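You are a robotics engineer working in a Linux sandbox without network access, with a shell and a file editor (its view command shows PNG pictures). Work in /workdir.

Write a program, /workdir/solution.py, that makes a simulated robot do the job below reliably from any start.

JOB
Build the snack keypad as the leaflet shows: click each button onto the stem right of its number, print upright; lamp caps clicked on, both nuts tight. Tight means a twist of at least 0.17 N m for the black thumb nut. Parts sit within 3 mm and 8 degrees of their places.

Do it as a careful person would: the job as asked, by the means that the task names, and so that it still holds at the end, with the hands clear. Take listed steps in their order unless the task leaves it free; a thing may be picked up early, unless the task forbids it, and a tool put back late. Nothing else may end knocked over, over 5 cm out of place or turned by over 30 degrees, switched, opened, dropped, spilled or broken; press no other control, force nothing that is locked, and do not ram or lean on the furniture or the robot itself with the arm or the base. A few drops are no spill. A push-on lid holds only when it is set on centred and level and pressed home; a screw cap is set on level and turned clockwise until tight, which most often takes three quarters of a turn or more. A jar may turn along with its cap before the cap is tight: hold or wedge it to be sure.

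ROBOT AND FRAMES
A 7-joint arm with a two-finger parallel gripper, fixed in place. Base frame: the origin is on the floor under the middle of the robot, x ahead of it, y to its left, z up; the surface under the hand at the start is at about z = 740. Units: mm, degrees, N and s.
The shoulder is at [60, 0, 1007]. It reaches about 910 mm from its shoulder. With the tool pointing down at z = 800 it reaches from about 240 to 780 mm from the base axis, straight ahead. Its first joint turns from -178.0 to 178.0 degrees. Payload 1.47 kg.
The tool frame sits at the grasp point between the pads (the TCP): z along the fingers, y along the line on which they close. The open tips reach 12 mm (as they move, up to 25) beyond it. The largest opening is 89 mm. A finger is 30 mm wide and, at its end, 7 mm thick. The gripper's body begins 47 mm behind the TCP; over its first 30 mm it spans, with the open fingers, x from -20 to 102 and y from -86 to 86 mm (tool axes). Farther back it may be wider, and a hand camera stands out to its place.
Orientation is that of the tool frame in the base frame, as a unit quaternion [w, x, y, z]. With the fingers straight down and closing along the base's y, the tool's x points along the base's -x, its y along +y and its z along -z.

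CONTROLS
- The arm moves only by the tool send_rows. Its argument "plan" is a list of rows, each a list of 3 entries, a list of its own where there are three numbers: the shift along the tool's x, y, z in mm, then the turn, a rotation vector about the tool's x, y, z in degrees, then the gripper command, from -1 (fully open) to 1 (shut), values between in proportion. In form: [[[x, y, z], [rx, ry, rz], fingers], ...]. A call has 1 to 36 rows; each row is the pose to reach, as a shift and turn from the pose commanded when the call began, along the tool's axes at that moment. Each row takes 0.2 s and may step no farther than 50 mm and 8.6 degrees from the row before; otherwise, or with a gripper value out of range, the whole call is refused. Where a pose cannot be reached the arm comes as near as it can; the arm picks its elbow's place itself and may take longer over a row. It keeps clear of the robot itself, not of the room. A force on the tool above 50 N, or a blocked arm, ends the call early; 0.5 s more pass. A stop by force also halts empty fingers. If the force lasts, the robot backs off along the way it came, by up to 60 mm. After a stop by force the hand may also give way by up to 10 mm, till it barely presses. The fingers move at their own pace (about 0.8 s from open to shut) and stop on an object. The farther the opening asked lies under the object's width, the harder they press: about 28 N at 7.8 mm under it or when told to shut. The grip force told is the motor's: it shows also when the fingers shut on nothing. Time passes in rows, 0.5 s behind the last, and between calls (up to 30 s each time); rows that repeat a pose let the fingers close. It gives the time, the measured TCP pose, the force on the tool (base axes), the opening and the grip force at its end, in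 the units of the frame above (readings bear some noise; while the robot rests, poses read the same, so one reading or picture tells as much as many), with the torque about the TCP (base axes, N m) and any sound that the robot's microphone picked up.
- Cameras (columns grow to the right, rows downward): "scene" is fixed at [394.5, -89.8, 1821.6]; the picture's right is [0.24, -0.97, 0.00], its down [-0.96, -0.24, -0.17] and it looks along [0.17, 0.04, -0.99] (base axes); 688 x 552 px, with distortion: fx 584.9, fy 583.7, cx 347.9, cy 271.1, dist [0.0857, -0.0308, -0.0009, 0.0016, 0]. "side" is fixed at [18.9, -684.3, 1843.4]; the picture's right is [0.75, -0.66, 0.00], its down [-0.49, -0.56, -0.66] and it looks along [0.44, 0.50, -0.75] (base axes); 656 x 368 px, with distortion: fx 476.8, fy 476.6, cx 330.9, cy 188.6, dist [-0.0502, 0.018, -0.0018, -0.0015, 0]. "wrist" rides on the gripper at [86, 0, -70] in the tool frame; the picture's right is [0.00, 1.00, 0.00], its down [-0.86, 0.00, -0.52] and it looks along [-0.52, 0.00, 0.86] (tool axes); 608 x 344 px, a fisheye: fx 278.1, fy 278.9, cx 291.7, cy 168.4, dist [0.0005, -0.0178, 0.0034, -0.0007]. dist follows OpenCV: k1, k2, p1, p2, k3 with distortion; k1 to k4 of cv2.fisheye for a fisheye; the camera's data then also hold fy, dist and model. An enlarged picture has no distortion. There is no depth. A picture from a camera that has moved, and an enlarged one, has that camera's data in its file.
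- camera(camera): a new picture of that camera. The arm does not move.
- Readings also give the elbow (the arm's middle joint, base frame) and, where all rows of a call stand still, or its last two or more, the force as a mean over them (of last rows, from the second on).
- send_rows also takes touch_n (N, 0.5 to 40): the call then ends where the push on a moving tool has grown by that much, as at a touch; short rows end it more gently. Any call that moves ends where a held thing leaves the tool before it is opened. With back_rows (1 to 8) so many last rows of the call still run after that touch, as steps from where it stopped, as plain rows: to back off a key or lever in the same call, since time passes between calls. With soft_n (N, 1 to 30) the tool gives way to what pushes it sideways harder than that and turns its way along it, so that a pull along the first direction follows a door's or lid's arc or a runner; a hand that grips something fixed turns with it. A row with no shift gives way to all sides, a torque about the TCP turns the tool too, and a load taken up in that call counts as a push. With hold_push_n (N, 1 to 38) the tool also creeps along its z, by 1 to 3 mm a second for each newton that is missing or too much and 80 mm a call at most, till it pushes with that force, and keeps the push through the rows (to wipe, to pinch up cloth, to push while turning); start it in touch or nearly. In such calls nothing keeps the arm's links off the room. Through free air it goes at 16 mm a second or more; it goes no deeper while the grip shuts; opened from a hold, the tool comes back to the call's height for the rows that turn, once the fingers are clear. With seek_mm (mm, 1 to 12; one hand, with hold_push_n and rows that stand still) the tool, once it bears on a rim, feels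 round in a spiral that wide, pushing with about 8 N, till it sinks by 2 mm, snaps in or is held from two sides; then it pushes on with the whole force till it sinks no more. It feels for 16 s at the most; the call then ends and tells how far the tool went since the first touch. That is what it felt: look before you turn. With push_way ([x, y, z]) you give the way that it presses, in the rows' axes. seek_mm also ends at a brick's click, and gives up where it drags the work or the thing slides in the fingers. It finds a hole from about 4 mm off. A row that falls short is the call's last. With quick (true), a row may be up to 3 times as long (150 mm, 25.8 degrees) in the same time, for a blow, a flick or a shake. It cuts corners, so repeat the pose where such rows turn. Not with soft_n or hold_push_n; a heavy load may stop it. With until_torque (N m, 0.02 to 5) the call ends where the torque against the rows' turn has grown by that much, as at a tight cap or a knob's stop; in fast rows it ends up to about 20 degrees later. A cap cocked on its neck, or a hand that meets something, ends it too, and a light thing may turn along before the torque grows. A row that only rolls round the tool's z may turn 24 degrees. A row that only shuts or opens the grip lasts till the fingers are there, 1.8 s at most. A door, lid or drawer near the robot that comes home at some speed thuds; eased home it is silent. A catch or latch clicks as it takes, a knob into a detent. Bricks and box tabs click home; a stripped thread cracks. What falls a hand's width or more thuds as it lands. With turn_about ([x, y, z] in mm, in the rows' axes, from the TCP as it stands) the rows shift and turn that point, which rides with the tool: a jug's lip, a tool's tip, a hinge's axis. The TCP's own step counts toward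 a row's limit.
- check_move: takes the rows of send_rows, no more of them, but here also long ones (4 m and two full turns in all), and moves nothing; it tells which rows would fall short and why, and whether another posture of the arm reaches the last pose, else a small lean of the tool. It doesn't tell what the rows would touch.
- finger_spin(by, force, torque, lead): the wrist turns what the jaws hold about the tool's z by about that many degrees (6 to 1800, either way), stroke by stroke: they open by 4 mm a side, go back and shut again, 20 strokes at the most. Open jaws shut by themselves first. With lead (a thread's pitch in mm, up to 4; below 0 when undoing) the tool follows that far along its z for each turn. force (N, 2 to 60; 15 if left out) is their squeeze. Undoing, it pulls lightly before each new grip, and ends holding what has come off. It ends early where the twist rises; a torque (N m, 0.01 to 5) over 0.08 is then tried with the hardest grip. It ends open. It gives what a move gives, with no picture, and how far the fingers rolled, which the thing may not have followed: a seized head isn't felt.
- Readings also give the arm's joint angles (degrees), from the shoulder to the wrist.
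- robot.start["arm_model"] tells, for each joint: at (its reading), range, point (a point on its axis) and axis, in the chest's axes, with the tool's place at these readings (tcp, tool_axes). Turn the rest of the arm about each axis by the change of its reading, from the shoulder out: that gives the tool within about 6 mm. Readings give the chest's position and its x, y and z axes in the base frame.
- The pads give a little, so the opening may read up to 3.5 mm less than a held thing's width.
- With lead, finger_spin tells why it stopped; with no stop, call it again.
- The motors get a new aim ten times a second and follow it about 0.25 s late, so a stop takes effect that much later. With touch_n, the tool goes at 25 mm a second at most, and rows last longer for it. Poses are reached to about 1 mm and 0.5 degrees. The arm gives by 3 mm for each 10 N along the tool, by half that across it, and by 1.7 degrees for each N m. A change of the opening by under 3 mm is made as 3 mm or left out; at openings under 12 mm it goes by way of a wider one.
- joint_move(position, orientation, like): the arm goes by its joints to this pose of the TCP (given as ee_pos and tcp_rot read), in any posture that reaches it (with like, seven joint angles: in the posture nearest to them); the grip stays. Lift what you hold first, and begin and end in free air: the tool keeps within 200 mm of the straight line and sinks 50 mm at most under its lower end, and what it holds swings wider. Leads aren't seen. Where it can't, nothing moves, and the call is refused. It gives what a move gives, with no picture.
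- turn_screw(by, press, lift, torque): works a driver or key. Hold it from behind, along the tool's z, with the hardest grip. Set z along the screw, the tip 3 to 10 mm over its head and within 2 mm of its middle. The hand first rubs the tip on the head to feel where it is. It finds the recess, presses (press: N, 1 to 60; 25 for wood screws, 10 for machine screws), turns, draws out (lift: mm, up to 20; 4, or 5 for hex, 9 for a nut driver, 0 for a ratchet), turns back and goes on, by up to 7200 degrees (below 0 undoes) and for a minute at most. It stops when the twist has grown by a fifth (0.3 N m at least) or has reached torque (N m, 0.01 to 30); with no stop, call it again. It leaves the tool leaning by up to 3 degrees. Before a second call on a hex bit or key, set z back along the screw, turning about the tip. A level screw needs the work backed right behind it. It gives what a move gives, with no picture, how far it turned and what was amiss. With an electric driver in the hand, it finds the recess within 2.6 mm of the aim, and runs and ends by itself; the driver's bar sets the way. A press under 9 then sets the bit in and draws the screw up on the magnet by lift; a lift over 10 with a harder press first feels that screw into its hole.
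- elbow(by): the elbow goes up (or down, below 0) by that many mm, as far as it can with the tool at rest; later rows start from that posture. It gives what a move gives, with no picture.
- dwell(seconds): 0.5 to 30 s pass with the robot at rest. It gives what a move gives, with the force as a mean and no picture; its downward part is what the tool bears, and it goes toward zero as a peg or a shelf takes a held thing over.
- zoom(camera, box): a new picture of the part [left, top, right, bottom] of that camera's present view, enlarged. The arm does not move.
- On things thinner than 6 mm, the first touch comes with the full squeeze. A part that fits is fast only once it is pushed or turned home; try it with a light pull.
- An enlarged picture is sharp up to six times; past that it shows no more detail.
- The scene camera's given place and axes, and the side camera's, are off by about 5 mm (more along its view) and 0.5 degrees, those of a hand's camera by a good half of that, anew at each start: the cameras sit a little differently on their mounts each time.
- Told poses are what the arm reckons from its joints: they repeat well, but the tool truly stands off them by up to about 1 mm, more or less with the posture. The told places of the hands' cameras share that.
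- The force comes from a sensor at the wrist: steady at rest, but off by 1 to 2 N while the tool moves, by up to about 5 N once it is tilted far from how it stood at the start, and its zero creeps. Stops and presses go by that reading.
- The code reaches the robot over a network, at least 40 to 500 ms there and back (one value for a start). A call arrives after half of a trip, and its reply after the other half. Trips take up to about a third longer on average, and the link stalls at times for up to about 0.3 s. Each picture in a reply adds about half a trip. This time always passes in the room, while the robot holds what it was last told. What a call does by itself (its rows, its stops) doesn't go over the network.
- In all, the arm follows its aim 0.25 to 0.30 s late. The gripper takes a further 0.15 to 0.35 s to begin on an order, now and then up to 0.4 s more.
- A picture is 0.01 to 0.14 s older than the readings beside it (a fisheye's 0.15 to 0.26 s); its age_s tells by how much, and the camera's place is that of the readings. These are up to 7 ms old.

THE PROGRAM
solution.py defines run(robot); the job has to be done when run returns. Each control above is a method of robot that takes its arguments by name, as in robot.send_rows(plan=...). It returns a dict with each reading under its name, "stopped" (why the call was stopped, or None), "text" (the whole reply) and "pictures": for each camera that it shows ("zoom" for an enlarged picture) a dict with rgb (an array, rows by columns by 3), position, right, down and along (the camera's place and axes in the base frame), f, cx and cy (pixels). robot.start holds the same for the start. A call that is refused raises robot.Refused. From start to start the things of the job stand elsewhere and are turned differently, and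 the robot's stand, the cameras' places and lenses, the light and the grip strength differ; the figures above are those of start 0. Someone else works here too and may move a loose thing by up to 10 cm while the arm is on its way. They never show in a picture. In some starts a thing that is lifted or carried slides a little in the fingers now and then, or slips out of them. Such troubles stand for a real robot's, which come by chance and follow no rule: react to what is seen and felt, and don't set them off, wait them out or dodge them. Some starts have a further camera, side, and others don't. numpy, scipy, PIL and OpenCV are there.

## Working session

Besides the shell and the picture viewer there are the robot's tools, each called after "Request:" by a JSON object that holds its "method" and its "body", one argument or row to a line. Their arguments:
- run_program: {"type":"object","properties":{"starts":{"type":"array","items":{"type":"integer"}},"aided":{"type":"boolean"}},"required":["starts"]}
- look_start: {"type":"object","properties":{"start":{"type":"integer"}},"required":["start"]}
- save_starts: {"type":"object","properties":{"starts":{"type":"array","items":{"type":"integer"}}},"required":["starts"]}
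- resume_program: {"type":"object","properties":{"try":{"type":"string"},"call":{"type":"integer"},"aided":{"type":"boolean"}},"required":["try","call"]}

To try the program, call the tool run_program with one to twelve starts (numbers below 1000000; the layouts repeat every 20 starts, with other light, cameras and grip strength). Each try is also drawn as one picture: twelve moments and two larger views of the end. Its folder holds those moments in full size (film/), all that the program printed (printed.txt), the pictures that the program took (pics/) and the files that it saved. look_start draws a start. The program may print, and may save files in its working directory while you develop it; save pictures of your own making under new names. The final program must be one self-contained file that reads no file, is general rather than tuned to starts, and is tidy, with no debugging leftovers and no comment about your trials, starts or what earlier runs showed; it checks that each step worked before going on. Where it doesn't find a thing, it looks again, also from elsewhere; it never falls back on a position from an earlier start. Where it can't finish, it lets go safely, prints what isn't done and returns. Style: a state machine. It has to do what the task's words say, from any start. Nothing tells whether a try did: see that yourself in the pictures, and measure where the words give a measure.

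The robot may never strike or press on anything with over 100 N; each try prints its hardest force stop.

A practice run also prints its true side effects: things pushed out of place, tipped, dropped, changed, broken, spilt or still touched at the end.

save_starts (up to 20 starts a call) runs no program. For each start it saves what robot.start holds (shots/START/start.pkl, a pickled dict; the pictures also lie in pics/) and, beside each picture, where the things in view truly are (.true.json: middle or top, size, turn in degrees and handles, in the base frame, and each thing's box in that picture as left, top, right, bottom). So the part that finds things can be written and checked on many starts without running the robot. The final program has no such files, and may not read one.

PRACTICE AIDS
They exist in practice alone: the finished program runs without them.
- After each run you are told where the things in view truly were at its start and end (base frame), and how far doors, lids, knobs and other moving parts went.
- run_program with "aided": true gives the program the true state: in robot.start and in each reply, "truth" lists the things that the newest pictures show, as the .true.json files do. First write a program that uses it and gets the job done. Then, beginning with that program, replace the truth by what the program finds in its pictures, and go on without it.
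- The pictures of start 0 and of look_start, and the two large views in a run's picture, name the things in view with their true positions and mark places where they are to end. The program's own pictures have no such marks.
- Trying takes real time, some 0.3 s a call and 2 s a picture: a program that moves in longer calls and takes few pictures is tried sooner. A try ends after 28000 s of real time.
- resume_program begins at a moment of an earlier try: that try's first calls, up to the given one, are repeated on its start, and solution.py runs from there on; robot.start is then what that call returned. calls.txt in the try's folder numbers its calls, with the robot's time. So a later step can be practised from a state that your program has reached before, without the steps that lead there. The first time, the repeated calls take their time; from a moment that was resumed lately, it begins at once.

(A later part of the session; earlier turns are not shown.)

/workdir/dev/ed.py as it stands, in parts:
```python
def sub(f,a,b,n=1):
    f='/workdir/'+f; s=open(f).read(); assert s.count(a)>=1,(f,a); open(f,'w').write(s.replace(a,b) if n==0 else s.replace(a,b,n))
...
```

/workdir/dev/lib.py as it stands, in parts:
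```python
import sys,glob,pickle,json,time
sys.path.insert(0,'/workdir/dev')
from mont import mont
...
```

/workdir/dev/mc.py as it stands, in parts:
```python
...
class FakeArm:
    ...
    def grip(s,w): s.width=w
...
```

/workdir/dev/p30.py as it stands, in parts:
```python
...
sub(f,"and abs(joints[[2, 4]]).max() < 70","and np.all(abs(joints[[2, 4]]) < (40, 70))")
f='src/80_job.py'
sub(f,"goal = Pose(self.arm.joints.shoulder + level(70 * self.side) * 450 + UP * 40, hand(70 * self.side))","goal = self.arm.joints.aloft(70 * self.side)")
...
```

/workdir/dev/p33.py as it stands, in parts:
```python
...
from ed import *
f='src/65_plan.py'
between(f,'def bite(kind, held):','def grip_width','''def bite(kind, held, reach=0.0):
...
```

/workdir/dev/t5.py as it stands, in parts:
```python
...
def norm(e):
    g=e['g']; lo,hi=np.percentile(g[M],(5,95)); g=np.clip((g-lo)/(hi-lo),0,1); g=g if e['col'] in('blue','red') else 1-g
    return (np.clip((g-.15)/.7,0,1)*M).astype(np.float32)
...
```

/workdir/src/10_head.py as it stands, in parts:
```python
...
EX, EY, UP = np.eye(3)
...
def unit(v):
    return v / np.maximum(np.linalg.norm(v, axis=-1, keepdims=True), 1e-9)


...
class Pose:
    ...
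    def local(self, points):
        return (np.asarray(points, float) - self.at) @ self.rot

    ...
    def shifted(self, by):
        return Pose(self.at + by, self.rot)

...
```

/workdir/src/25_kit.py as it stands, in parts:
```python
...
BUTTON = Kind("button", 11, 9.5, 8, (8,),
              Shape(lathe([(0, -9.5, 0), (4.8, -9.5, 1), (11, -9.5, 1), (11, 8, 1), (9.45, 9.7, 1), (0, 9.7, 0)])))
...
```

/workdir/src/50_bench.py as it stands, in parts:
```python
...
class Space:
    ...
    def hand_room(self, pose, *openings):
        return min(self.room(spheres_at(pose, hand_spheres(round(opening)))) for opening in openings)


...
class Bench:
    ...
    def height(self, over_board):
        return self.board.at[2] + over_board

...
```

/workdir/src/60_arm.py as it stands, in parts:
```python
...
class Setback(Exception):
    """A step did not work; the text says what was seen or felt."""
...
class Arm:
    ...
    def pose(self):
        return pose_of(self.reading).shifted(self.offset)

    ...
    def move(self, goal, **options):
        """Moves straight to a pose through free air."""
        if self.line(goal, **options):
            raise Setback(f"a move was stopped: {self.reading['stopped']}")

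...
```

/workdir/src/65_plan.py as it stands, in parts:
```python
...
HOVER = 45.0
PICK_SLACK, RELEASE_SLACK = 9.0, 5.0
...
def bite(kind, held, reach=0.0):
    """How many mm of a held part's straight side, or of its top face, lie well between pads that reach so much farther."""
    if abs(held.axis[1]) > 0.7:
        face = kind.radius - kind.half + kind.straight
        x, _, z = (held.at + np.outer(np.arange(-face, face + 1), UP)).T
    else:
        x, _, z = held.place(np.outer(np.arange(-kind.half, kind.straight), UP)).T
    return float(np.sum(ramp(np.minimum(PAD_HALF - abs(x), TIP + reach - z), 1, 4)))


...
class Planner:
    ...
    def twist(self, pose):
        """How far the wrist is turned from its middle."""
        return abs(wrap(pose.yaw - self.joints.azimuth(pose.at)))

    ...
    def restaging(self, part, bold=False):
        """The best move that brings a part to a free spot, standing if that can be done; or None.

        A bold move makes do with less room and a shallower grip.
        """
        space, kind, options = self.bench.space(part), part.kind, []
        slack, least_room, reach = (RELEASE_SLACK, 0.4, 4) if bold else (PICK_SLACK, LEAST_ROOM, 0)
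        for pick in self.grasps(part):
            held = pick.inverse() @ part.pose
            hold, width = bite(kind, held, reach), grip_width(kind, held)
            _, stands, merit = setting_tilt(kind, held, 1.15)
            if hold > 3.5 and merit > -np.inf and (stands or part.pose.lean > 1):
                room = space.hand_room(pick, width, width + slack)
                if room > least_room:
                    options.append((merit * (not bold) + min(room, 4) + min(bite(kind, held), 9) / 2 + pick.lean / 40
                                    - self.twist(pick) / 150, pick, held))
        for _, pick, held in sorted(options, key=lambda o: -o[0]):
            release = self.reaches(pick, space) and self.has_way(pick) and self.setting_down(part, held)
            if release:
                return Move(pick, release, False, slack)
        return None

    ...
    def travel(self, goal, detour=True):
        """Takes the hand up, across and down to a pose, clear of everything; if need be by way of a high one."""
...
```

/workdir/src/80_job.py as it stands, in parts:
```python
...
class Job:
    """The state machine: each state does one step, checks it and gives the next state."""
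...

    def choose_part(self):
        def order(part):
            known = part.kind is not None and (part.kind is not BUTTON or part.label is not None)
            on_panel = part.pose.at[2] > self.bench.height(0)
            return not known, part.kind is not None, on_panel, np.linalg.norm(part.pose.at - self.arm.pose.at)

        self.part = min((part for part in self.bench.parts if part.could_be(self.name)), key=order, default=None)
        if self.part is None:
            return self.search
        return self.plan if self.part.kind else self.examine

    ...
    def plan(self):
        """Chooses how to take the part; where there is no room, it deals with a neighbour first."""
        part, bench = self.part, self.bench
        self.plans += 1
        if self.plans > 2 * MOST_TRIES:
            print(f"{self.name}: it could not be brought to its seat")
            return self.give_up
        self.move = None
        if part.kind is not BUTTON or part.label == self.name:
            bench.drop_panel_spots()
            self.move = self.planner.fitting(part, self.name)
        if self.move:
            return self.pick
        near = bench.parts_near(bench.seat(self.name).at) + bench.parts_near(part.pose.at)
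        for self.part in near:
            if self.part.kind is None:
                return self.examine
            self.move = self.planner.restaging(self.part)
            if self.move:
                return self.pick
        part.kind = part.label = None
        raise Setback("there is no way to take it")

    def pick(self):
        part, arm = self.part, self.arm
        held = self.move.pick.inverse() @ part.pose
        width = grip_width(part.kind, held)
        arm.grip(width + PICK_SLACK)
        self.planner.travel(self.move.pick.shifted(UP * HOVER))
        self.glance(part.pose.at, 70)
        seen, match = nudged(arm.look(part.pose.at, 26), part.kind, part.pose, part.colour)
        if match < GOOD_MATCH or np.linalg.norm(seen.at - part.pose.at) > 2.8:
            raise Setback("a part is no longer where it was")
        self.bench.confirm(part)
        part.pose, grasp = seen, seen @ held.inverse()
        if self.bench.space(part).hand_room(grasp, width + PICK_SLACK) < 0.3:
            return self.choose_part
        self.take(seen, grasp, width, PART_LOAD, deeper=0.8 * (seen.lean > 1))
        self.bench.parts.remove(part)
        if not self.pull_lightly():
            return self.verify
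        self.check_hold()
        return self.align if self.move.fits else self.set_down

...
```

```bash
cd /workdir && cat dev/ed.py && cat dev/e25.py && cat dev/debug.py && cat dev/build.sh && sed -n 1,200p dev/mc.py
```

```text
def sub(f,a,b,n=1):
    f='/workdir/'+f; s=open(f).read(); assert s.count(a)>=1,(f,a); open(f,'w').write(s.replace(a,b) if n==0 else s.replace(a,b,n))
def between(f,a,b,new):
    f='/workdir/'+f; s=open(f).read(); i=s.index(a); j=s.index(b,i) if b else len(s); open(f,'w').write(s[:i]+new+s[j:])

# ---- experiment: let parts fall on the way to their seats
_align = Job.align
DROPPED = set()
def _drop(self):
    global RNG
    if 'RNG' not in globals(): RNG = np.random.default_rng(int(self.arm.lens['rgb'].sum()))
    if self.name not in DROPPED:
        DROPPED.add(self.name)
        if RNG.random() < 0.4:
            goal = self.move.release.shifted(UP * HOVER)
            back = (self.move.pick.at - goal.at) * [1, 1, 0]
            self.planner.travel(goal.shifted(unit(back) * RNG.uniform(0, 1) * min(np.linalg.norm(back), 130) + UP * 5))
            self.arm.grip(self.arm.width + 6); self.arm.grip(0)
            raise Setback(f'DROP at {np.round(self.bench.board.local(self.arm.pose.at))}')
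    return _align(self)
Job.align = _drop


# ---- development logging (not part of the final program)
import pickle, time, traceback
np.set_printoptions(precision=2, suppress=True, linewidth=200)
LOG = []
_out = open('dbg.txt', 'w'); _print = print
def print(*a, **k):
    if len(a) == 1 and not a[0].startswith(' ') and 'call' not in a[0] and (': ' in a[0] or 'built' in a[0]): _print(a[0][:110]); a = ('!! ' + a[0],)
    _print(*a, file=_out, flush=True)
STOP_AFTER = None
def P(p):
    return None if p is None else f"{np.round(p.at,1)} lean{p.lean:.1f} yaw{p.yaw:.0f} ax{bearing(p.axis):.0f}"
def _spy(name, show):
    f = globals()[name]
    def g(*a, **k):
        r = f(*a, **k); show(a, r); return r
    globals()[name] = g
def _pack(v):
    return dict(png=cv2.imencode('.jpg', v.rgb, [cv2.IMWRITE_JPEG_QUALITY, 96])[1], at=v.camera.at, rot=v.camera.rot, f=v.focal, mid=v.middle, cast=JOB.arm.casts['wrist'].copy())
def _log(tag, views, **k):
    LOG.append(dict(tag=tag, step=JOB.name, views=[_pack(v) for v in views], **k))
def _pp(p): return None if p is None else (p.at, p.rot)
def _loc(a, r):
    print('   locate', a[2], r[0].name, r[1], P(r[2]), np.array(r[3]))
    _log('locate', a[0], colour=a[2], kind=r[0].name, label=r[1], pose=_pp(r[2]), match=r[3], floors=a[3], board=_pp(JOB.bench.board), mat=_pp(JOB.bench.mat), mat_half=JOB.bench.mat_half, guesses=[(k.name, _pp(p)) for k, p in a[1]], near=JOB.part.pose.at)
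_spy('locate', _loc)
_spy('calibrate', lambda a, r: (print('   calib', r[0].at, turn_vector(r[0].rot), P(r[1]), round(r[2], 2)), _log('calib', a[0], kind='board', guess=_pp(a[1]), pose=_pp(r[1]))))
def _mh(a, r):
    s, m = nudged(a[0], a[1].kind, a[2], a[1].colour, 1.5); print('   hold', 'OK' if r else 'BAD', s.at - a[2].at, 'tip %.1f' % angle_between(_fit([a[0]], a[1].kind.shape, s, (1, 1, 0.01, 4, 4, 0.01), a[1].colour)[0].axis, a[2].axis), 'm %.2f' % m, r and 'dyaw %.1f' % wrap(r.yaw - a[2].yaw))
    _log('hold', [a[0]], colour=a[1].colour, kind=a[1].kind.name, pose=_pp(r), guess=_pp(a[2]))
_spy('measure_hold', _mh)
def _nu(a, r):
    if __import__('sys')._getframe(2).f_code.co_name == 'pick':
        print('   seen', r[0].at - a[2].at, 'm %.2f' % r[1]); _log('pick', [a[0]], colour=a[3], kind=a[1].name, pose=_pp(r[0]), guess=_pp(a[2]))
_spy('nudged', _nu)
_fit = fit_shape
def fit_shape(views, shape, guess, spread, colour=None, reaches=(1.5, 1, 0.6, 0.4, 0.25, 0.2)):
    r = _fit(views, shape, guess, spread, colour, reaches)
    import sys
    who = sys._getframe(1).f_code.co_name
    if who in ('pick', 'align', 'verify', 'refind_board', 'note_mat_edge'):
        kind = next((k for k in (BUTTON, CAP, NUT) if k.shape is shape), None)
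        sname = kind.name if kind else next((n for n in ('STEM', 'STUD', 'PLATE') if globals()[n] is shape), 'mat')
        print('   fit', who, sname, r[0].at - guess.at, turn_vector(r[0].rot @ guess.rot.T), f'score {r[1]:.2f}', kind and f'agree {agreement(views[0], kind, r[0], colour):.2f}')
        _log(who, views, kind=sname, colour=colour, pose=_pp(r[0]), guess=_pp(guess))
    return r
def _mp(a, r):
    who = __import__('sys')._getframe(2).f_code.co_name
    print('   plate', who, P(r), r and 'm %.2f' % _fit(a[0], PLATE, r, (0.01,) * 6, reaches=(0.4,))[1], r and JOB.bench.seat('plate').local(r.at))
    _log(who, a[0], kind='PLATE', colour=None, pose=_pp(r or a[1][0]), guess=_pp(a[1][0]))
_spy('measure_plate', _mp)
def _ps(a, r):
    print('   post', r, r is not None and 'm %.2f' % _fit([a[0]], a[1], a[2].shifted(r), (0.01,) * 6, reaches=(0.2,))[1])
    _log('align', [a[0]], kind='STUD' if a[1] is STUD else 'STEM', colour=None, pose=_pp(a[2].shifted(0 if r is None else r)), guess=_pp(a[2]))
_spy('post_shift', _ps)
def _rp(a, r):
    if __import__('sys')._getframe(2).f_code.co_name == 'verify': print('   REPORT', JOB.bench.seat(JOB.name).local(r[1].at), r[0], 'yaw %.1f' % wrap(r[1].yaw - JOB.bench.board.yaw))
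_spy('read_print', _rp)
class Spy:
    def __init__(s, r): s.r = r; s.n = 0
    def __getattr__(s, k):
        v = getattr(s.r, k)
        if k in ('start', 'Refused') or not callable(v): return v
        def f(**a):
            s.n += 1
            try: r = v(**a)
            except s.r.Refused as e: print('    ', s.n, k, 'REFUSED', e, np.round(a.get('position', 0)), np.round(a.get('like', 0)), JOB.arm.angles); raise
            opts = {q: w for q, w in a.items() if q not in ('plan', 'position', 'orientation', 'like', 'box', 'camera')}
            opts.pop('push_way', 0)
            if k not in ('zoom', 'dwell') and (r.get('stopped') or r.get('heard') or (set(opts) - {'touch_n'} and opts.get('soft_n') != 3) or STATE[0] in ('click', 'screw', 'lay_plate', 'press_on_top', 'take_off')):
                print('    ', s.n, k, opts, r['ee_pos'], 'F', r['contact_force'], 'T', r['wrist_torque'], 'w', r['grip_width'], (r['stopped'] or '')[:90 if k == 'send_rows' else 300], r.get('heard', ''), r.get('fingers rolled', ''))
            return r
        return f
STATE = ['']
def _state(name):
    f = getattr(Job, name)
    def g(self):
        STATE[0] = name; t = time.process_time(); n = self.robot.n
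        print(f'{name} [{self.left_to_do[:1]}] call {n} t={self.arm.reading["time"]:.0f}')
        r = f(self)
        if name == 'plan' and self.move: print('   move', self.part.colour, 'fits' if self.move.fits else 'restage', P(self.move.pick), '->', P(self.move.release), f'cpu {time.process_time()-t:.1f}')
        if name in ('calibrate', 'search'): print('   parts', [(p.colour, *np.round(p.pose.at[:2]).astype(int).tolist()) for p in self.bench.parts], 'plate', P(self.bench.plate), 'clutter', np.round(self.bench.clutter).tolist(), self.arm.casts)
        if name == 'pick' and self.held is not None: print('   held', P(self.held), 'w', self.arm.width, 'q', np.round(self.arm.angles))
        if name == 'align': print('   release', P(self.move.release), 'offset', self.arm.offset)
        if name == 'step_done' and STOP_AFTER and self.bench.fitted[-1] == STOP_AFTER: return None
        return r
    setattr(Job, name, g)
for _n in 'find_board calibrate search examine plan pick set_down align click screw verify step_done find_plate lift_plate lay_plate put_back_plate refind_board recover give_up finish press_on_top take_off'.split():
    if hasattr(Job, _n): _state(_n)
def run(robot):
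    global JOB
    JOB = Job(Spy(robot))
    try: JOB.run()
    except Exception: traceback.print_exc(file=__import__('sys').stdout)
    pickle.dump(LOG, open('log.pkl', 'wb'))
    _print('END', JOB.left_to_do[:1], 'calls', JOB.robot.n, 'cpu', round(time.process_time()), 't', JOB.arm.reading['time'])
#!/bin/bash
# build.sh [extra files]: src/*.py + extras -> solution.py
cd /workdir; cat src/*.py "$@" > solution.py; python3 -m py_compile solution.py && wc -l solution.py
"""Monte Carlo of the planning alone: perfect perception, a kinematic arm."""
import sys; sys.path.insert(0,'dev')
import lib
from lib import *
import collections
START=pickle.load(open('/workdir/shots/0/start.pkl','rb'))
class FR:
    class Refused(Exception): pass
class FakeArm:
    def __init__(s):
        s.joints=Kinematics(START); s.angles=np.array(START['joint angles']); s.width=88.8; s.load=np.zeros((0,4)); s.fast=False
        s.pose=s.joints.forward(s.angles)[0]; s.short=0; s.top=0
    def body(s): return np.vstack([hand_spheres(round(s.width)), s.load])
    def swing(s,goal,joints): s.pose,s.angles=goal,joints
    def line(s,goal,**k):
        a=s.pose; sh=goal.at-a.at; sp=turn_vector(goal.rot@a.rot.T); n=1+int(max(np.linalg.norm(sh)/30,np.linalg.norm(sp)/7)); q=s.angles
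        sc=np.array([1,1,1,5,5,5])
        for t in list(np.arange(1,n+1)/n)+[1]:
            g=Pose(a.at+sh*t,turn(sp*t)@a.rot)
            for _ in range(3):
                tool,J,_=s.joints.forward(q); miss=np.r_[g.at-tool.at,turn_vector(g.rot@tool.rot.T)]*sc; J=J*sc[:,None]
                q=q+np.linalg.solve(J.T@J+np.eye(7)*.05,J.T@miss)
        s.angles=q; s.pose=goal; s.top=max(s.top,goal.at[2])
    move=line
    def lift(s,by,**k): s.line(s.pose.shifted(UP*by))
    def grip(s,w): s.width=w
    def ease_off(s): pass
    def look(s,*a): return None
class Sim(Job):
    def __init__(s,bench,world,rng):
        s.robot,s.arm=FR(),FakeArm(); s.bench=bench; s.planner=Planner(s.arm,bench); s.scene_views=None; s.side=1
        s.part=s.move=s.held=None; s.faults=[]; s.setbacks=s.searches=s.plans=0; s.world=world; s.rng=rng; s.maxplans=0; s.picks=0
        for k,v in vars(Job(type('R',(),dict(start=START))())).items():
            if not hasattr(s,k): setattr(s,k,v)
    def find_board(s): s.park(); return s.next_step
    def refind_board(s): s.park(); s.go_look(s.bench.board.at,-UP,230); return s.next_step
    def glance(s,*a,**k): pass
    def search(s):
        s.searches+=1
        if s.searches>9: return s.give_up
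        s.park()
        for w in s.world:
            if not any(np.linalg.norm(w.pose.at-p.pose.at)<5 for p in s.bench.parts): s.bench.parts.append(Part(w.colour,Pose(w.pose.at)))
        return s.next_step
    def true(s,p): return min(s.world,key=lambda w:np.linalg.norm(w.pose.at-p.pose.at))
    def examine(s):
        p=s.part; w=s.true(p); pose=w.pose; s.go_look(pose.at,-UP,175)
        outward=(pose.at-s.arm.joints.shoulder)*[1,1,0]; o=outward if np.linalg.norm(outward)<600 else -outward
        for side in (pose.axis,-pose.axis) if pose.lean>45 else (o,): s.go_look(pose.at,-unit(level(bearing(side))+UP*1.1),160)
        p.kind,p.label,p.pose=w.kind,w.label,w.pose; return s.choose_part
    def pick(s):
        p,arm=s.part,s.arm; held=s.move.pick.inverse()@p.pose; width=grip_width(p.kind,held); arm.grip(width+PICK_SLACK)
        s.planner.travel(s.move.pick.shifted(UP*HOVER)); arm.line(s.move.pick); arm.width=width; s.picks+=1; s.maxplans=max(s.maxplans,s.plans)
        s.held=Pose(held.at+s.rng.normal(0,.4,3)*[1,0,1],turn(s.rng.normal(0,.3,3))@held.rot); arm.load=spheres_at(held,PART_LOAD); s.bench.parts.remove(p); s.w=s.true(p); s.world.remove(s.w); arm.lift(HOVER)
        return s.align if s.move.fits else s.set_down
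    def pull_lightly(s): s.arm.lift(HOVER); return True
    def let_go(s,slack):
        if s.holding and s.name!='plate' and not s.arm.fast:
            q=s.arm.pose@s.held; ax=UP if q.lean<28 else -UP if q.lean>152 else unit(q.axis*[1,1,0]); at=q.at+s.rng.normal(0,1.5,3)
            at[2]=s.bench.floors_near(at)[-1]+s.w.kind.height(ax); s.w.pose=Pose(at,toward(ax,q.rot)); s.world.append(s.w)
        s.arm.fast=False; Job.let_go(s,slack)
    def align(s):
        s.planner.travel(s.move.release.shifted(UP*HOVER)); s.arm.line(s.move.release); s.arm.fast=True; s.let_go(5); return s.step_done
    def find_plate(s):
        b=s.bench; last=b.plate
        for sight,d in ((-UP,260),(unit(last.rot[:,0]*.7-UP),250)): s.go_look(last.at,sight,d)
        if np.linalg.norm(last.at-b.seat('plate').at)<1: return s.step_done
        hold=s.planner.plate_hold(last); s.arm.grip(61); s.planner.travel((last@hold).shifted(UP*HOVER)); s.arm.line(last@hold); s.arm.width=52
        o=sheet(Pose(-UP),*PLATE_HALF,19).reshape(-1,3); s.held=hold.inverse(); s.arm.load=spheres_at(s.held,np.column_stack([o,np.full(len(o),2)]))
        b.rails=[prism(last.at,b.height(RAIL_TOP),PLATE_HALF,yaw=last.yaw)]; b.plate=None; s.arm.lift(HOVER+20); s.move=Move(last@hold,b.seat('plate')@hold,True); return s.lay_plate
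    def lay_plate(s):
        s.planner.travel(s.move.release.shifted(UP*HOVER)); s.arm.line(s.move.release); s.let_go(4); s.bench.plate=s.bench.seat('plate'); return s.find_plate
def layout(n,rng):
    T=[]
    for c in ('scene','side','wrist'):
        for f in glob.glob(f'/workdir/shots/{n}/pics/*{c}.true.json'):
            for t in json.load(open(f))['things']:
                if not any(t['name']==u['name'] and t['centre']==u['centre'] for u in T): T.append(t)
    pc=np.array(next(t for t in T if 'plate' in t['name'])['centre']); board=Pose(pc+[-45,-285,0.]+np.r_[rng.normal(0,1,2),0])
    b=Bench(board,Pose(board.at+[25,0,-24]),np.array([160,440.])); b.plate=Pose(pc+[0,0,-7.])
    b.clutter=[prism(board.at+[15,-560,0],810,(55,110),5),prism(board.at+[30,600,0],810,(90,150),5)]
    names=list(rng.permutation(NUMBERS)); W=[]
    def rest(name,xy,yaw,tilt):
        k=KINDS[name]; ax=UP if tilt<45 else level(yaw); at=np.r_[xy[:2],0.]; at[2]=b.floors_near(at)[-1]+k.height(ax)
        return Part(COLOURS[name],Pose(at,toward(ax)@turn(UP*rng.uniform(0,360))),k,name if k is BUTTON else None)
    def free(xy,me=None):
        p=np.r_[xy,0]; return b.floors_near(p,16)[-1]<760 and b.floors_near(p,12)==b.floors_near(p,-12) and gap(np.array([[*xy,0,0]]),b.clutter)>20 and all(w is me or np.linalg.norm(w.pose.at[:2]-xy)>32 for w in W) and 270<np.linalg.norm(xy) and np.linalg.norm(xy-[60,0])<790 and b.on_table(p)
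    for t in T:
        name={'num':None,'can':'C','red':'red cap','gre':'green cap','fac':0}[t['name'][:3]]
        if name==0: continue
        name=name or str(names.pop()); W.append(rest(name,np.array(t['centre']),t['yaw'] if rng.random()<.4 else rng.uniform(0,360),t['tilt'])); W[-1].n=name
    for name in STUDS:
        while True:
            xy=np.array([rng.uniform(280,820),board.at[1]+rng.uniform(-300,400)])
            if free(xy): W.append(rest(name,xy,rng.uniform(0,360),90*(rng.random()<.1))); W[-1].n=name; break
    for k,w in enumerate(W):
        if rng.random()<(.6 if w.kind is CAP else .15):
            for _ in range(20):
                xy=w.pose.at[:2]+level(rng.uniform(0,360))[:2]*rng.uniform(30,100)
                if free(xy,w): W[k]=rest(w.n,xy,rng.uniform(0,360),w.pose.lean); W[k].n=w.n; break
    b.parts=[Part(w.colour,Pose(w.pose.at)) for w in W]
    return b,W
if __name__=='__main__':
    for seed in range(int(sys.argv[1]),int(sys.argv[2])):
        rng=np.random.default_rng(seed); b,W=layout(seed%20,rng); s=Sim(b,W,rng); out=[]
        lib.print=lambda *a: out.append(' '.join(map(str,a))+(f' @{np.round(s.part.pose.at)} lean{s.part.pose.lean:.0f} ax{bearing(s.part.pose.axis):.0f} {s.part.colour}' if s.part else ''))
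        t=time.time(); s.run(); c=collections.Counter(out)
        print(seed,'picks',s.picks,'maxplans',s.maxplans,'top',round(s.arm.top),f'{time.time()-t:.0f}s',[f'{k[:110]} x{v}' for k,v in c.items() if 'built' not in k],flush=True)
```

```bash
cd /workdir && cat > tmp/p.py <<'EOF'
import sys; sys.path.insert(0,'/workdir/dev')
from ed import *
J='src/80_job.py'
sub(J,'''        for self.part in near:
            if self.part.kind is None:
                return self.examine
            self.move = self.planner.restaging(self.part)
''','''        for bold, self.part in itertools.product((False, True), near):
            if self.part.kind is None:
                return self.examine
            self.move = self.planner.restaging(self.part, bold)
''')
sub(J,'arm.grip(width + PICK_SLACK)\n        self.planner.travel(self.move.pick','arm.grip(width + self.move.slack)\n        self.planner.travel(self.move.pick')
sub(J,'hand_room(grasp, width + PICK_SLACK) < 0.3','hand_room(grasp, width + self.move.slack) < 0.3')
sub(J,'''    def choose_part(self):
        def order(part):
            known = part.kind is not None and (part.kind is not BUTTON or part.label is not None)
            on_panel = part.pose.at[2] > self.bench.height(0)
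            return not known, part.kind is not None, on_panel, np.linalg.norm(part.pose.at - self.arm.pose.at)
''','''    def choose_part(self):
        """What lies on a panel is in the way and comes first; last if it may be just the board's own green."""
        def order(part):
            known = part.kind is not None and (part.kind is not BUTTON or part.label is not None)
            on_panel = part.pose.at[2] > self.bench.height(0)
            return (on_panel == (part.colour == "green"), not known, part.kind is not None,
                    np.linalg.norm(part.pose.at - self.arm.pose.at))
''')
P='src/65_plan.py'
sub(P,'''    """How many mm of a held part's straight side, or of its top face, lie well between pads that reach so much farther."""''',
'''    """How many mm of a held part's straight side or top face lie well between the pads, given some more reach."""''')
sub(P,'''                    options.append((merit * (not bold) + min(room, 4) + min(bite(kind, held), 9) / 2 + pick.lean / 40
                                    - self.twist(pick) / 150, pick, held))
''','''                    ease = min(room, 4) + min(bite(kind, held), 9) / 2 + pick.lean / 40 - self.twist(pick) / 150
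                    options.append((ease if bold else ease + merit, pick, held))
''')
sub('dev/mc.py','arm.grip(width+PICK_SLACK)','arm.grip(width+s.move.slack)')
EOF
python3 tmp/p.py && bash dev/build.sh && cat dev/lib.py | head -40 && (timeout 500 python3 dev/mc.py 0 12 & timeout 500 python3 dev/mc.py 12 24; wait)
```

```text
1795 solution.py
import sys,glob,pickle,json,time
sys.path.insert(0,'/workdir/dev')
from mont import mont
import numpy as np
np.set_printoptions(precision=2,suppress=True,linewidth=170)
exec(compile(''.join(open(f).read() for f in sorted(glob.glob('/workdir/src/*.py'))),'SRC','exec'))
def save(im): cv2.imwrite('/workdir/tmp/m.png',im)
def log12(s): return pickle.load(open(f'/workdir/runs/012_start{s}/log.pkl','rb'))
def draw(view,items,centre=None,half=None,size=300):
    "items: list of (shape,pose); crop about centre"
    im=view.rgb[...,::-1]; 
    if centre is None: c=np.array(im.shape[1::-1])/2; h=max(im.shape)/2
    else: c=view.project(centre); h=half/view.pixel_size(centre)
    k=size/2/h; M=np.array([[k,0,size/2-k*c[0]],[0,k,size/2-k*c[1]]])
    im=cv2.warpAffine(np.ascontiguousarray(im),M,(size,size)); im=(255*(im/255.)**.75).astype(np.uint8)
    for shape,pose in items:
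        P,a,o=shape.edges_seen(pose,view.camera.at)
        for uv,oo in zip(view.project(P)*k+M[:,2],o):
            if abs(uv).max()<5000: cv2.circle(im,(int(uv[0]*16),int(uv[1]*16)),10,(255,0,255) if oo else (0,255,0),-1,cv2.LINE_AA,4)
    return im
def sharp(views,shape,pose):
    s=[]
    for v in views:
        P,a,o=shape.edges_seen(pose,v.camera.at)
        c=contrast(v,P[:,None],a[:,None]*1.5*v.pixel_size(pose.at),o[:,None],None)[:,0]
        s.append(np.mean((c/(c+.15))[v.shows(P)]))
    return np.mean(s)
def tune(cases,make,x0,spread,steps=(.3,.15,.07),colour=None):
    "cases: list of [views,pose]"
    x=np.array(x0,float)
    for st in steps:
        for rep in range(2):
            sh=make(x)
            for c in cases: c[1]=fit_shape(c[0],sh,c[1],spread,None,(.4,.25,.15))[0]
            for k in range(len(x)):
                tr=[x+np.eye(len(x))[k]*st*d for d in (-3,-2,-1,0,1,2,3)]
                sc=[np.mean([sharp(c[0],s,c[1]) for c in cases]) for s in map(make,tr)]
                x=tr[int(np.argmax(sc))]
        print(x,round(max(sc),3))
    return x
12 picks 20 maxplans 2 top 957 11s []
0 picks 22 maxplans 2 top 957 16s []
13 picks 23 maxplans 3 top 957 14s []
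14 picks 19 maxplans 2 top 957 10s []
1 picks 25 maxplans 3 top 957 21s []
15 picks 22 maxplans 3 top 957 13s []
2 picks 20 maxplans 2 top 957 12s []
16 picks 23 maxplans 3 top 957 16s []
3 picks 25 maxplans 3 top 957 20s []
17 picks 23 maxplans 3 top 957 17s []
4 picks 26 maxplans 3 top 957 21s []
18 picks 21 maxplans 2 top 957 13s []
5 picks 25 maxplans 3 top 957 17s []
19 picks 23 maxplans 3 top 957 16s []
6 picks 22 maxplans 2 top 957 16s []
20 picks 22 maxplans 2 top 957 15s []
7 picks 24 maxplans 3 top 957 17s []
21 picks 26 maxplans 3 top 957 22s []
8 picks 23 maxplans 3 top 957 15s []
22 picks 21 maxplans 3 top 957 13s []
9 picks 22 maxplans 3 top 957 14s []
23 picks 25 maxplans 3 top 957 19s []
10 picks 21 maxplans 3 top 957 12s []
11 picks 21 maxplans 2 top 957 13s []
```

```bash
cd /workdir && cat > dev/e27.py <<'EOF'

# ---- experiment: let parts and the plate fall on the way to their seats
_align, _lay = Job.align, Job.lay_plate
DROPPED = set()
def _rng(self):
    global RNG
    if 'RNG' not in globals(): RNG = np.random.default_rng(int(self.arm.lens['rgb'].sum()))
    return RNG
def _fall(self, most):
    goal = self.move.release.shifted(UP * HOVER)
    back = (self.move.pick.at - goal.at) * [1, 1, 0]
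    self.planner.travel(goal.shifted(unit(back) * RNG.uniform(0, 1) * min(np.linalg.norm(back), most) + UP * 5))
    self.arm.grip(self.arm.width + 6); self.arm.grip(0)
    raise Setback(f'DROP at {np.round(self.bench.board.local(self.arm.pose.at))}')
def _drop(self):
    if self.name not in DROPPED:
        DROPPED.add(self.name)
        if _rng(self).random() < (0.4 if 'nut' in self.name else 0.0 if 'green' in self.name else 0.1):
            _fall(self, 130)
    return _align(self)
def _drop_plate(self):
    if self.name not in DROPPED:
        DROPPED.add(self.name); _rng(self)
        _fall(self, 300)
    return _lay(self)
Job.align, Job.lay_plate = _drop, _drop_plate
EOF
cat dev/debug.py dev/e27.py > tmp/tail.py; bash dev/build.sh tmp/tail.py; mkdir -p keep/src_027; cp src/* keep/src_027/
```

```text
1918 solution.py
```

Request:
{"method": "run_program", "body": {
  "starts": [257,261,263,266,268,272,274,279]
}}

```text
start 257: the program ran to its end; ended at 1491 s after 885 calls; force stops 0; side effects: none; picture: runs/027_start257/film.png
truly, at the start (base frame, mm): face plate middle [705.0, 165.0, 772.0], turned -90.0 degrees; number button middle [679.0, -344.0, 757.0], turned -115.0 degrees; number button middle [683.0, -454.0, 757.0], turned -90.0 degrees; number button middle [556.0, -331.0, 757.0], turned 20.0 degrees; number button middle [400.0, -430.0, 749.0], turned 26.0 degrees; number button middle [446.0, -362.0, 749.0], turned -22.0 degrees; number button middle [627.0, -295.0, 757.0], turned -75.0 degrees; number button middle [626.0, -396.0, 757.0], turned -99.0 degrees; number button middle [628.0, -450.0, 757.0], turned -108.0 degrees; number button middle [443.0, -230.0, 749.0], turned -22.0 degrees; number button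 middle [680.0, -401.0, 757.0], turned -93.0 degrees; number button middle [628.0, -349.0, 757.0], turned -75.0 degrees; number button middle [683.0, -292.0, 757.0], turned -103.0 degrees; cancel button middle [571.0, 144.0, 757.0], turned -17.0 degrees; red lamp cap middle [597.0, 42.0, 755.0], turned -59.0 degrees; green lamp cap middle [405.0, 33.0, 747.0], turned 108.0 degrees
truly, at the end (base frame, mm): face plate middle [675.0, -29.0, 797.0], turned -88.0 degrees; number button middle [680.0, -63.0, 784.0], turned -90.0 degrees; number button middle [680.0, -101.0, 784.0], turned -89.0 degrees; number button middle [680.0, -139.0, 784.0], turned -89.0 degrees; number button middle [680.0, -177.0, 784.0], turned -90.0 degrees; number button middle [644.0, -63.0, 784.0], turned -89.0 degrees; number button middle [644.0, -101.0, 784.0], turned -90.0 degrees; number button middle [644.0, -139.0, 784.0], turned -90.0 degrees; number button middle [644.0, -177.0, 784.0], turned -89.0 degrees; number button middle [608.0, -63.0, 784.0], turned -90.0 degrees; number button middle [608.0, -101.0, 784.0], turned -90.0 degrees; number button middle [608.0, -139.0, 784.0], turned -90.0 degrees; number button middle [608.0, -177.0, 784.0], turned -90.0 degrees; cancel button middle [715.0, -177.0, 784.0], turned -86.0 degrees; red lamp cap middle [715.0, -54.0, 784.0], turned -105.0 degrees; green lamp cap middle [715.0, -84.0, 784.0], turned -139.0 degrees
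5: it is not seen on its seat
5: the wrist camera cannot be brought over the place
10: it is not seen on its seat
plate: DROP at [65. 78. 91.]
plate: it is nowhere to be seen
END ['plate'] calls 885 cpu 97 t 1491.0

start 261: the program ran to its end; ended at 1866 s after 855 calls; force stops 0; side effects: none; picture: runs/027_start261/film.png
truly, at the start (base frame, mm): face plate middle [755.0, 315.0, 772.0], turned -90.0 degrees; number button middle [729.0, -194.0, 757.0], turned -115.0 degrees; number button middle [763.0, -294.0, 757.0], turned 83.0 degrees; number button middle [620.0, -195.0, 757.0], turned -93.0 degrees; number button middle [622.0, -304.0, 757.0], turned -105.0 degrees; number button middle [551.0, -241.0, 751.0], turned 85.0 degrees; number button middle [681.0, -113.0, 757.0], turned 156.0 degrees; number button middle [676.0, -246.0, 757.0], turned -99.0 degrees; number button middle [678.0, -300.0, 757.0], turned -108.0 degrees; number button middle [593.0, -71.0, 757.0], turned 69.0 degrees; number button middle [730.0, -251.0, 757.0], turned -93.0 degrees; number button middle [678.0, -199.0, 757.0], turned -75.0 degrees; number button middle [761.0, -113.0, 757.0], turned 175.0 degrees; cancel button middle [587.0, 293.0, 757.0], turned -125.0 degrees; red lamp cap middle [587.0, 205.0, 755.0], turned 32.0 degrees; green lamp cap middle [611.0, 105.0, 755.0], turned -145.0 degrees
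truly, at the end (base frame, mm): face plate middle [710.0, 30.0, 789.0], turned -90.0 degrees; number button middle [730.0, 87.0, 784.0], turned -92.0 degrees; number button middle [730.0, 49.0, 784.0], turned -89.0 degrees; number button middle [730.0, 11.0, 784.0], turned -88.0 degrees; number button middle [730.0, -27.0, 784.0], turned -91.0 degrees; number button middle [694.0, 87.0, 784.0], turned -91.0 degrees; number button middle [694.0, 49.0, 784.0], turned -90.0 degrees; number button middle [694.0, 11.0, 784.0], turned -91.0 degrees; number button middle [694.0, -27.0, 784.0], turned -90.0 degrees; number button middle [658.0, 87.0, 784.0], turned -90.0 degrees; number button middle [658.0, 49.0, 784.0], turned -90.0 degrees; number button middle [658.0, 11.0, 784.0], turned -91.0 degrees; number button middle [658.0, -27.0, 784.0], turned -89.0 degrees; cancel button middle [765.0, -27.0, 784.0], turned -91.0 degrees; red lamp cap middle [765.0, 96.0, 784.0], turned 85.0 degrees; green lamp cap middle [765.0, 66.0, 784.0], turned 37.0 degrees
3: DROP at [ -38. -127.   86.]
plate: DROP at [ 84. 229.  92.]
The keypad is built.
END [] calls 855 cpu 82 t 1865.7

start 263: the program ran to its end; ended at 2201 s after 1010 calls; force stops 0; side effects: none; picture: runs/027_start263/film.png
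truly, at the start (base frame, mm): face plate middle [655.0, 115.0, 772.0], turned -90.0 degrees; number button middle [629.0, -394.0, 757.0], turned -115.0 degrees; number button middle [685.0, -501.0, 757.0], turned 92.0 degrees; number button middle [453.0, -405.0, 751.0], turned 88.0 degrees; number button middle [453.0, -490.0, 749.0], turned 7.0 degrees; number button middle [519.0, -451.0, 757.0], turned -99.0 degrees; number button middle [577.0, -345.0, 757.0], turned -75.0 degrees; number button middle [576.0, -446.0, 757.0], turned -99.0 degrees; number button middle [578.0, -500.0, 757.0], turned -108.0 degrees; number button middle [503.0, -315.0, 757.0], turned -145.0 degrees; number button middle [630.0, -451.0, 757.0], turned -93.0 degrees; number button middle [578.0, -399.0, 757.0], turned -75.0 degrees; number button middle [630.0, -325.0, 757.0], turned -28.0 degrees; cancel button middle [485.0, 36.0, 757.0], turned 10.0 degrees; red lamp cap middle [532.0, -22.0, 755.0], turned 121.0 degrees; green lamp cap middle [535.0, 35.0, 755.0], turned 74.0 degrees
truly, at the end (base frame, mm): face plate middle [610.0, -170.0, 789.0], turned -90.0 degrees; number button middle [630.0, -113.0, 784.0], turned -90.0 degrees; number button middle [630.0, -151.0, 784.0], turned -90.0 degrees; number button middle [629.0, -189.0, 784.0], turned -89.0 degrees; number button middle [629.0, -227.0, 784.0], turned -90.0 degrees; number button middle [594.0, -113.0, 784.0], turned -91.0 degrees; number button middle [594.0, -151.0, 784.0], turned -90.0 degrees; number button middle [593.0, -189.0, 784.0], turned -91.0 degrees; number button middle [593.0, -227.0, 785.0], turned -91.0 degrees; number button middle [558.0, -113.0, 784.0], turned -90.0 degrees; number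 button middle [558.0, -151.0, 784.0], turned -90.0 degrees; number button middle [557.0, -189.0, 784.0], turned -91.0 degrees; number button middle [557.0, -227.0, 784.0], turned -89.0 degrees; cancel button middle [664.0, -227.0, 784.0], turned -91.0 degrees; red lamp cap middle [665.0, -104.0, 784.0], turned 78.0 degrees; green lamp cap middle [665.0, -134.0, 784.0], turned 4.0 degrees
4: a move was stopped: the held thing left the tool; the commanded pose is now the measured one
4: DROP at [ -78. -127.   86.]
8: it did not go down to its seat
11: DROP at [-45. -97.  86.]
plate: DROP at [ 69. 105.  91.]
left nut: a move was stopped: the held thing left the tool; the commanded pose is now the measured one
The keypad is built.
END [] calls 1010 cpu 102 t 2201.1

start 266: the program ran to its end; ended at 810 s after 555 calls; force stops 0; side effects: none; picture: runs/027_start266/film.png
truly, at the start (base frame, mm): face plate middle [705.0, 315.0, 772.0], turned -90.0 degrees; number button middle [679.0, -194.0, 757.0], turned -115.0 degrees; number button middle [735.0, -362.0, 757.0], turned 17.0 degrees; number button middle [570.0, -195.0, 757.0], turned -93.0 degrees; number button middle [560.0, -359.0, 757.0], turned -4.0 degrees; number button middle [569.0, -251.0, 757.0], turned -99.0 degrees; number button middle [634.0, -119.0, 757.0], turned -59.0 degrees; number button middle [626.0, -246.0, 757.0], turned -99.0 degrees; number button middle [658.0, -333.0, 757.0], turned 85.0 degrees; number button middle [574.0, -132.0, 757.0], turned 34.0 degrees; number button middle [751.0, -233.0, 757.0], turned -31.0 degrees; number button middle [628.0, -199.0, 757.0], turned -75.0 degrees; number button middle [683.0, -142.0, 757.0], turned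 -103.0 degrees; cancel button middle [488.0, 244.0, 749.0], turned 162.0 degrees; red lamp cap middle [423.0, 97.0, 747.0], turned -114.0 degrees; green lamp cap middle [504.0, 311.0, 747.0], turned 121.0 degrees
truly, at the end (base frame, mm): face plate middle [705.0, 315.0, 772.0], turned -90.0 degrees; number button middle [680.0, 87.0, 784.0], turned -91.0 degrees; number button middle [680.0, 49.0, 784.0], turned -89.0 degrees; number button middle [619.0, -97.0, 759.0], turned -15.0 degrees; number button middle [560.0, -359.0, 757.0], turned -4.0 degrees; number button middle [569.0, -251.0, 757.0], turned -99.0 degrees; number button middle [634.0, -123.0, 757.0], turned -57.0 degrees; number button middle [626.0, -246.0, 757.0], turned -99.0 degrees; number button middle [658.0, -333.0, 757.0], turned 85.0 degrees; number button middle [574.0, -132.0, 757.0], turned 34.0 degrees; number button middle [751.0, -233.0, 757.0], turned -31.0 degrees; number button middle [628.0, -199.0, 757.0], turned -75.0 degrees; number button middle [683.0, -142.0, 757.0], turned -103.0 degrees; cancel button middle [715.0, -27.0, 784.0], turned -90.0 degrees; red lamp cap middle [715.0, 96.0, 784.0], turned -108.0 degrees; green lamp cap middle [715.0, 66.0, 784.0], turned 138.0 degrees
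3: DROP at [ -32. -115.   86.]
3: it is nowhere to be seen
END ['3'] calls 555 cpu 73 t 809.5

start 268: the program ran to its end; ended at 1684 s after 950 calls; force stops 0; side effects: none; picture: runs/027_start268/film.png
truly, at the start (base frame, mm): face plate middle [655.0, 365.0, 772.0], turned -90.0 degrees; number button middle [631.0, -153.0, 757.0], turned 58.0 degrees; number button middle [651.0, -288.0, 757.0], turned -115.0 degrees; number button middle [520.0, -145.0, 757.0], turned -93.0 degrees; number button middle [430.0, -262.0, 749.0], turned -87.0 degrees; number button middle [488.0, -195.0, 757.0], turned 159.0 degrees; number button middle [577.0, -95.0, 757.0], turned -75.0 degrees; number button middle [576.0, -196.0, 757.0], turned -99.0 degrees; number button middle [580.0, -272.0, 757.0], turned -162.0 degrees; number button middle [511.0, -68.0, 757.0], turned 77.0 degrees; number button middle [657.0, -208.0, 757.0], turned 39.0 degrees; number button middle [578.0, -149.0, 757.0], turned -75.0 degrees; number button middle [706.0, -79.0, 757.0], turned 62.0 degrees; cancel button middle [544.0, 235.0, 757.0], turned 157.0 degrees; red lamp cap middle [458.0, 165.0, 747.0], turned -169.0 degrees; green lamp cap middle [555.0, 364.0, 755.0], turned 32.0 degrees
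truly, at the end (base frame, mm): face plate middle [609.0, 80.0, 789.0], turned -90.0 degrees; number button middle [630.0, 137.0, 784.0], turned -91.0 degrees; number button middle [630.0, 99.0, 784.0], turned -90.0 degrees; number button middle [630.0, 61.0, 784.0], turned -89.0 degrees; number button middle [630.0, 23.0, 784.0], turned -90.0 degrees; number button middle [594.0, 137.0, 784.0], turned -89.0 degrees; number button middle [594.0, 99.0, 784.0], turned -91.0 degrees; number button middle [594.0, 61.0, 784.0], turned -91.0 degrees; number button middle [594.0, 23.0, 784.0], turned -90.0 degrees; number button middle [558.0, 137.0, 784.0], turned -90.0 degrees; number button middle [558.0, 99.0, 784.0], turned -90.0 degrees; number button middle [558.0, 61.0, 784.0], turned -90.0 degrees; number button middle [558.0, 23.0, 784.0], turned -90.0 degrees; cancel button middle [665.0, 23.0, 784.0], turned -90.0 degrees; red lamp cap middle [665.0, 146.0, 784.0], turned 166.0 degrees; green lamp cap middle [665.0, 116.0, 784.0], turned -61.0 degrees
red cap: DROP at [19. 69. 85.]
12: DROP at [  10. -100.   86.]
plate: DROP at [ 83. 190.  91.]
right nut: DROP at [  -8. -101.   89.]
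The keypad is built.
END [] calls 950 cpu 89 t 1683.7

start 272: the program ran to its end; ended at 1527 s after 889 calls; force stops 0; side effects: none; picture: runs/027_start272/film.png
truly, at the start (base frame, mm): face plate middle [655.0, 215.0, 772.0], turned -90.0 degrees; number button middle [629.0, -294.0, 757.0], turned -115.0 degrees; number button middle [633.0, -404.0, 757.0], turned -90.0 degrees; number button middle [324.0, -241.0, 749.0], turned -148.0 degrees; number button middle [522.0, -388.0, 757.0], turned -163.0 degrees; number button middle [410.0, -251.0, 749.0], turned -33.0 degrees; number button middle [577.0, -245.0, 757.0], turned -75.0 degrees; number button middle [576.0, -346.0, 757.0], turned -99.0 degrees; number button middle [586.0, -389.0, 757.0], turned 37.0 degrees; number button middle [420.0, -179.0, 749.0], turned -125.0 degrees; number button middle [630.0, -351.0, 757.0], turned -93.0 degrees; number button middle [578.0, -299.0, 757.0], turned -75.0 degrees; number button middle [653.0, -218.0, 757.0], turned -166.0 degrees; cancel button middle [510.0, 76.0, 757.0], turned 58.0 degrees; red lamp cap middle [403.0, -22.0, 747.0], turned -39.0 degrees; green lamp cap middle [434.0, 154.0, 747.0], turned 23.0 degrees
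truly, at the end (base frame, mm): face plate middle [611.0, -70.0, 789.0], turned -90.0 degrees; number button middle [630.0, -13.0, 784.0], turned -91.0 degrees; number button middle [630.0, -51.0, 784.0], turned -89.0 degrees; number button middle [630.0, -89.0, 784.0], turned -89.0 degrees; number button middle [630.0, -127.0, 784.0], turned -90.0 degrees; number button middle [594.0, -13.0, 784.0], turned -91.0 degrees; number button middle [594.0, -51.0, 784.0], turned -91.0 degrees; number button middle [594.0, -89.0, 784.0], turned -90.0 degrees; number button middle [594.0, -127.0, 784.0], turned -89.0 degrees; number button middle [558.0, -13.0, 784.0], turned -91.0 degrees; number button middle [558.0, -51.0, 784.0], turned -90.0 degrees; number button middle [558.0, -89.0, 784.0], turned -90.0 degrees; number button middle [558.0, -127.0, 784.0], turned -89.0 degrees; cancel button middle [665.0, -127.0, 784.0], turned -89.0 degrees; red lamp cap middle [665.0, -4.0, 784.0], turned 81.0 degrees; green lamp cap middle [665.0, -34.0, 784.0], turned 17.0 degrees
2: a part is no longer where it was
12: DROP at [  41. -147.   86.]
plate: the fingers met something on the way down
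plate: DROP at [ 71. 116.  91.]
left nut: DROP at [ 6. 71. 90.]
left nut: it did not go down to its seat
left nut: it did not go down to its seat
left nut: it did not go down to its seat
left nut: it did not go down to its seat
left nut: it did not go down to its seat
left nut: it did not go down to its seat
left nut: it did not go down to its seat
left nut: it did not go down to its seat
left nut: it did not go down to its seat
END ['left nut'] calls 889 cpu 79 t 1526.6

start 274: the program ran to its end; ended at 1634 s after 994 calls; force stops 0; side effects: none; picture: runs/027_start274/film.png
truly, at the start (base frame, mm): face plate middle [655.0, 315.0, 772.0], turned -90.0 degrees; number button middle [629.0, -194.0, 757.0], turned -115.0 degrees; number button middle [666.0, -309.0, 757.0], turned 22.0 degrees; number button middle [520.0, -195.0, 757.0], turned -93.0 degrees; number button middle [522.0, -304.0, 757.0], turned -105.0 degrees; number button middle [519.0, -251.0, 757.0], turned -99.0 degrees; number button middle [609.0, -134.0, 757.0], turned -11.0 degrees; number button middle [576.0, -246.0, 757.0], turned -99.0 degrees; number button middle [580.0, -289.0, 757.0], turned 147.0 degrees; number button middle [521.0, -142.0, 757.0], turned -80.0 degrees; number button middle [630.0, -251.0, 757.0], turned -93.0 degrees; number button middle [578.0, -199.0, 757.0], turned -75.0 degrees; number button middle [738.0, -93.0, 757.0], turned 91.0 degrees; cancel button middle [504.0, 233.0, 757.0], turned -38.0 degrees; red lamp cap middle [496.0, 310.0, 755.0], turned -69.0 degrees; green lamp cap middle [444.0, 216.0, 747.0], turned 123.0 degrees
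truly, at the end (base frame, mm): face plate middle [655.0, 315.0, 772.0], turned -90.0 degrees; number button middle [630.0, 87.0, 784.0], turned -90.0 degrees; number button middle [630.0, 49.0, 784.0], turned -90.0 degrees; number button middle [630.0, 11.0, 784.0], turned -89.0 degrees; number button middle [630.0, -27.0, 784.0], turned -91.0 degrees; number button middle [594.0, 87.0, 784.0], turned -91.0 degrees; number button middle [594.0, 49.0, 784.0], turned -89.0 degrees; number button middle [594.0, 11.0, 784.0], turned -92.0 degrees; number button middle [594.0, -27.0, 784.0], turned -90.0 degrees; number button middle [583.0, 30.0, 781.0], turned -89.0 degrees; number button middle [703.0, -237.0, 757.0], turned -98.0 degrees; number button middle [578.0, -199.0, 757.0], turned -75.0 degrees; number button middle [738.0, -93.0, 757.0], turned 91.0 degrees; cancel button middle [665.0, -27.0, 784.0], turned -91.0 degrees; red lamp cap middle [665.0, 96.0, 784.0], turned -79.0 degrees; green lamp cap middle [665.0, 66.0, 784.0], turned -50.0 degrees
1: DROP at [20. 11. 86.]
4: DROP at [   1. -106.   86.]
6: DROP at [-15.  -0.  86.]
9: DROP at [-61.  -0.  86.]
9: there is no way to take it
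9: there is no way to take it
9: there is no way to take it
9: there is no way to take it
9: there is no way to take it
9: there is no way to take it
9: there is no way to take it
9: there is no way to take it
9: there is no way to take it
END ['9'] calls 994 cpu 146 t 1633.8

start 279: the program ran to its end; ended at 2169 s after 1155 calls; force stops 0; side effects: none; picture: runs/027_start279/film.png
truly, at the start (base frame, mm): face plate middle [705.0, 315.0, 772.0], turned -90.0 degrees; number button middle [679.0, -194.0, 757.0], turned -115.0 degrees; number button middle [731.0, -351.0, 757.0], turned -122.0 degrees; number button middle [570.0, -195.0, 757.0], turned -93.0 degrees; number button middle [529.0, -338.0, 757.0], turned -32.0 degrees; number button middle [569.0, -251.0, 757.0], turned -99.0 degrees; number button middle [627.0, -132.0, 757.0], turned 97.0 degrees; number button middle [660.0, -255.0, 757.0], turned -143.0 degrees; number button middle [628.0, -300.0, 757.0], turned -108.0 degrees; number button middle [404.0, -65.0, 749.0], turned 126.0 degrees; number button middle [740.0, -245.0, 757.0], turned -51.0 degrees; number button middle [628.0, -199.0, 757.0], turned -75.0 degrees; number button middle [683.0, -142.0, 757.0], turned -103.0 degrees; cancel button middle [553.0, 151.0, 757.0], turned 112.0 degrees; red lamp cap middle [418.0, 272.0, 747.0], turned -50.0 degrees; green lamp cap middle [560.0, 90.0, 755.0], turned 168.0 degrees
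truly, at the end (base frame, mm): face plate middle [660.0, 30.0, 789.0], turned -90.0 degrees; number button middle [680.0, 87.0, 784.0], turned -91.0 degrees; number button middle [680.0, 49.0, 784.0], turned -89.0 degrees; number button middle [680.0, 11.0, 784.0], turned -88.0 degrees; number button middle [680.0, -27.0, 784.0], turned -90.0 degrees; number button middle [644.0, 87.0, 784.0], turned -92.0 degrees; number button middle [644.0, 49.0, 784.0], turned -91.0 degrees; number button middle [644.0, 11.0, 784.0], turned -89.0 degrees; number button middle [644.0, -27.0, 784.0], turned -88.0 degrees; number button middle [608.0, 87.0, 784.0], turned -90.0 degrees; number button middle [608.0, 49.0, 784.0], turned -90.0 degrees; number button middle [608.0, 11.0, 784.0], turned -90.0 degrees; number button middle [608.0, -27.0, 784.0], turned -89.0 degrees; cancel button middle [715.0, -27.0, 784.0], turned -90.0 degrees; red lamp cap middle [715.0, 96.0, 784.0], turned -108.0 degrees; green lamp cap middle [715.0, 66.0, 784.0], turned 176.0 degrees
2: DROP at [ 35. -23.  86.]
5: DROP at [-41. -56.  86.]
9: DROP at [-113.   12.   86.]
plate: DROP at [ 87. 221.  91.]
right nut: DROP at [-35. -41.  90.]
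The keypad is built.
END [] calls 1155 cpu 124 t 2169.2
```

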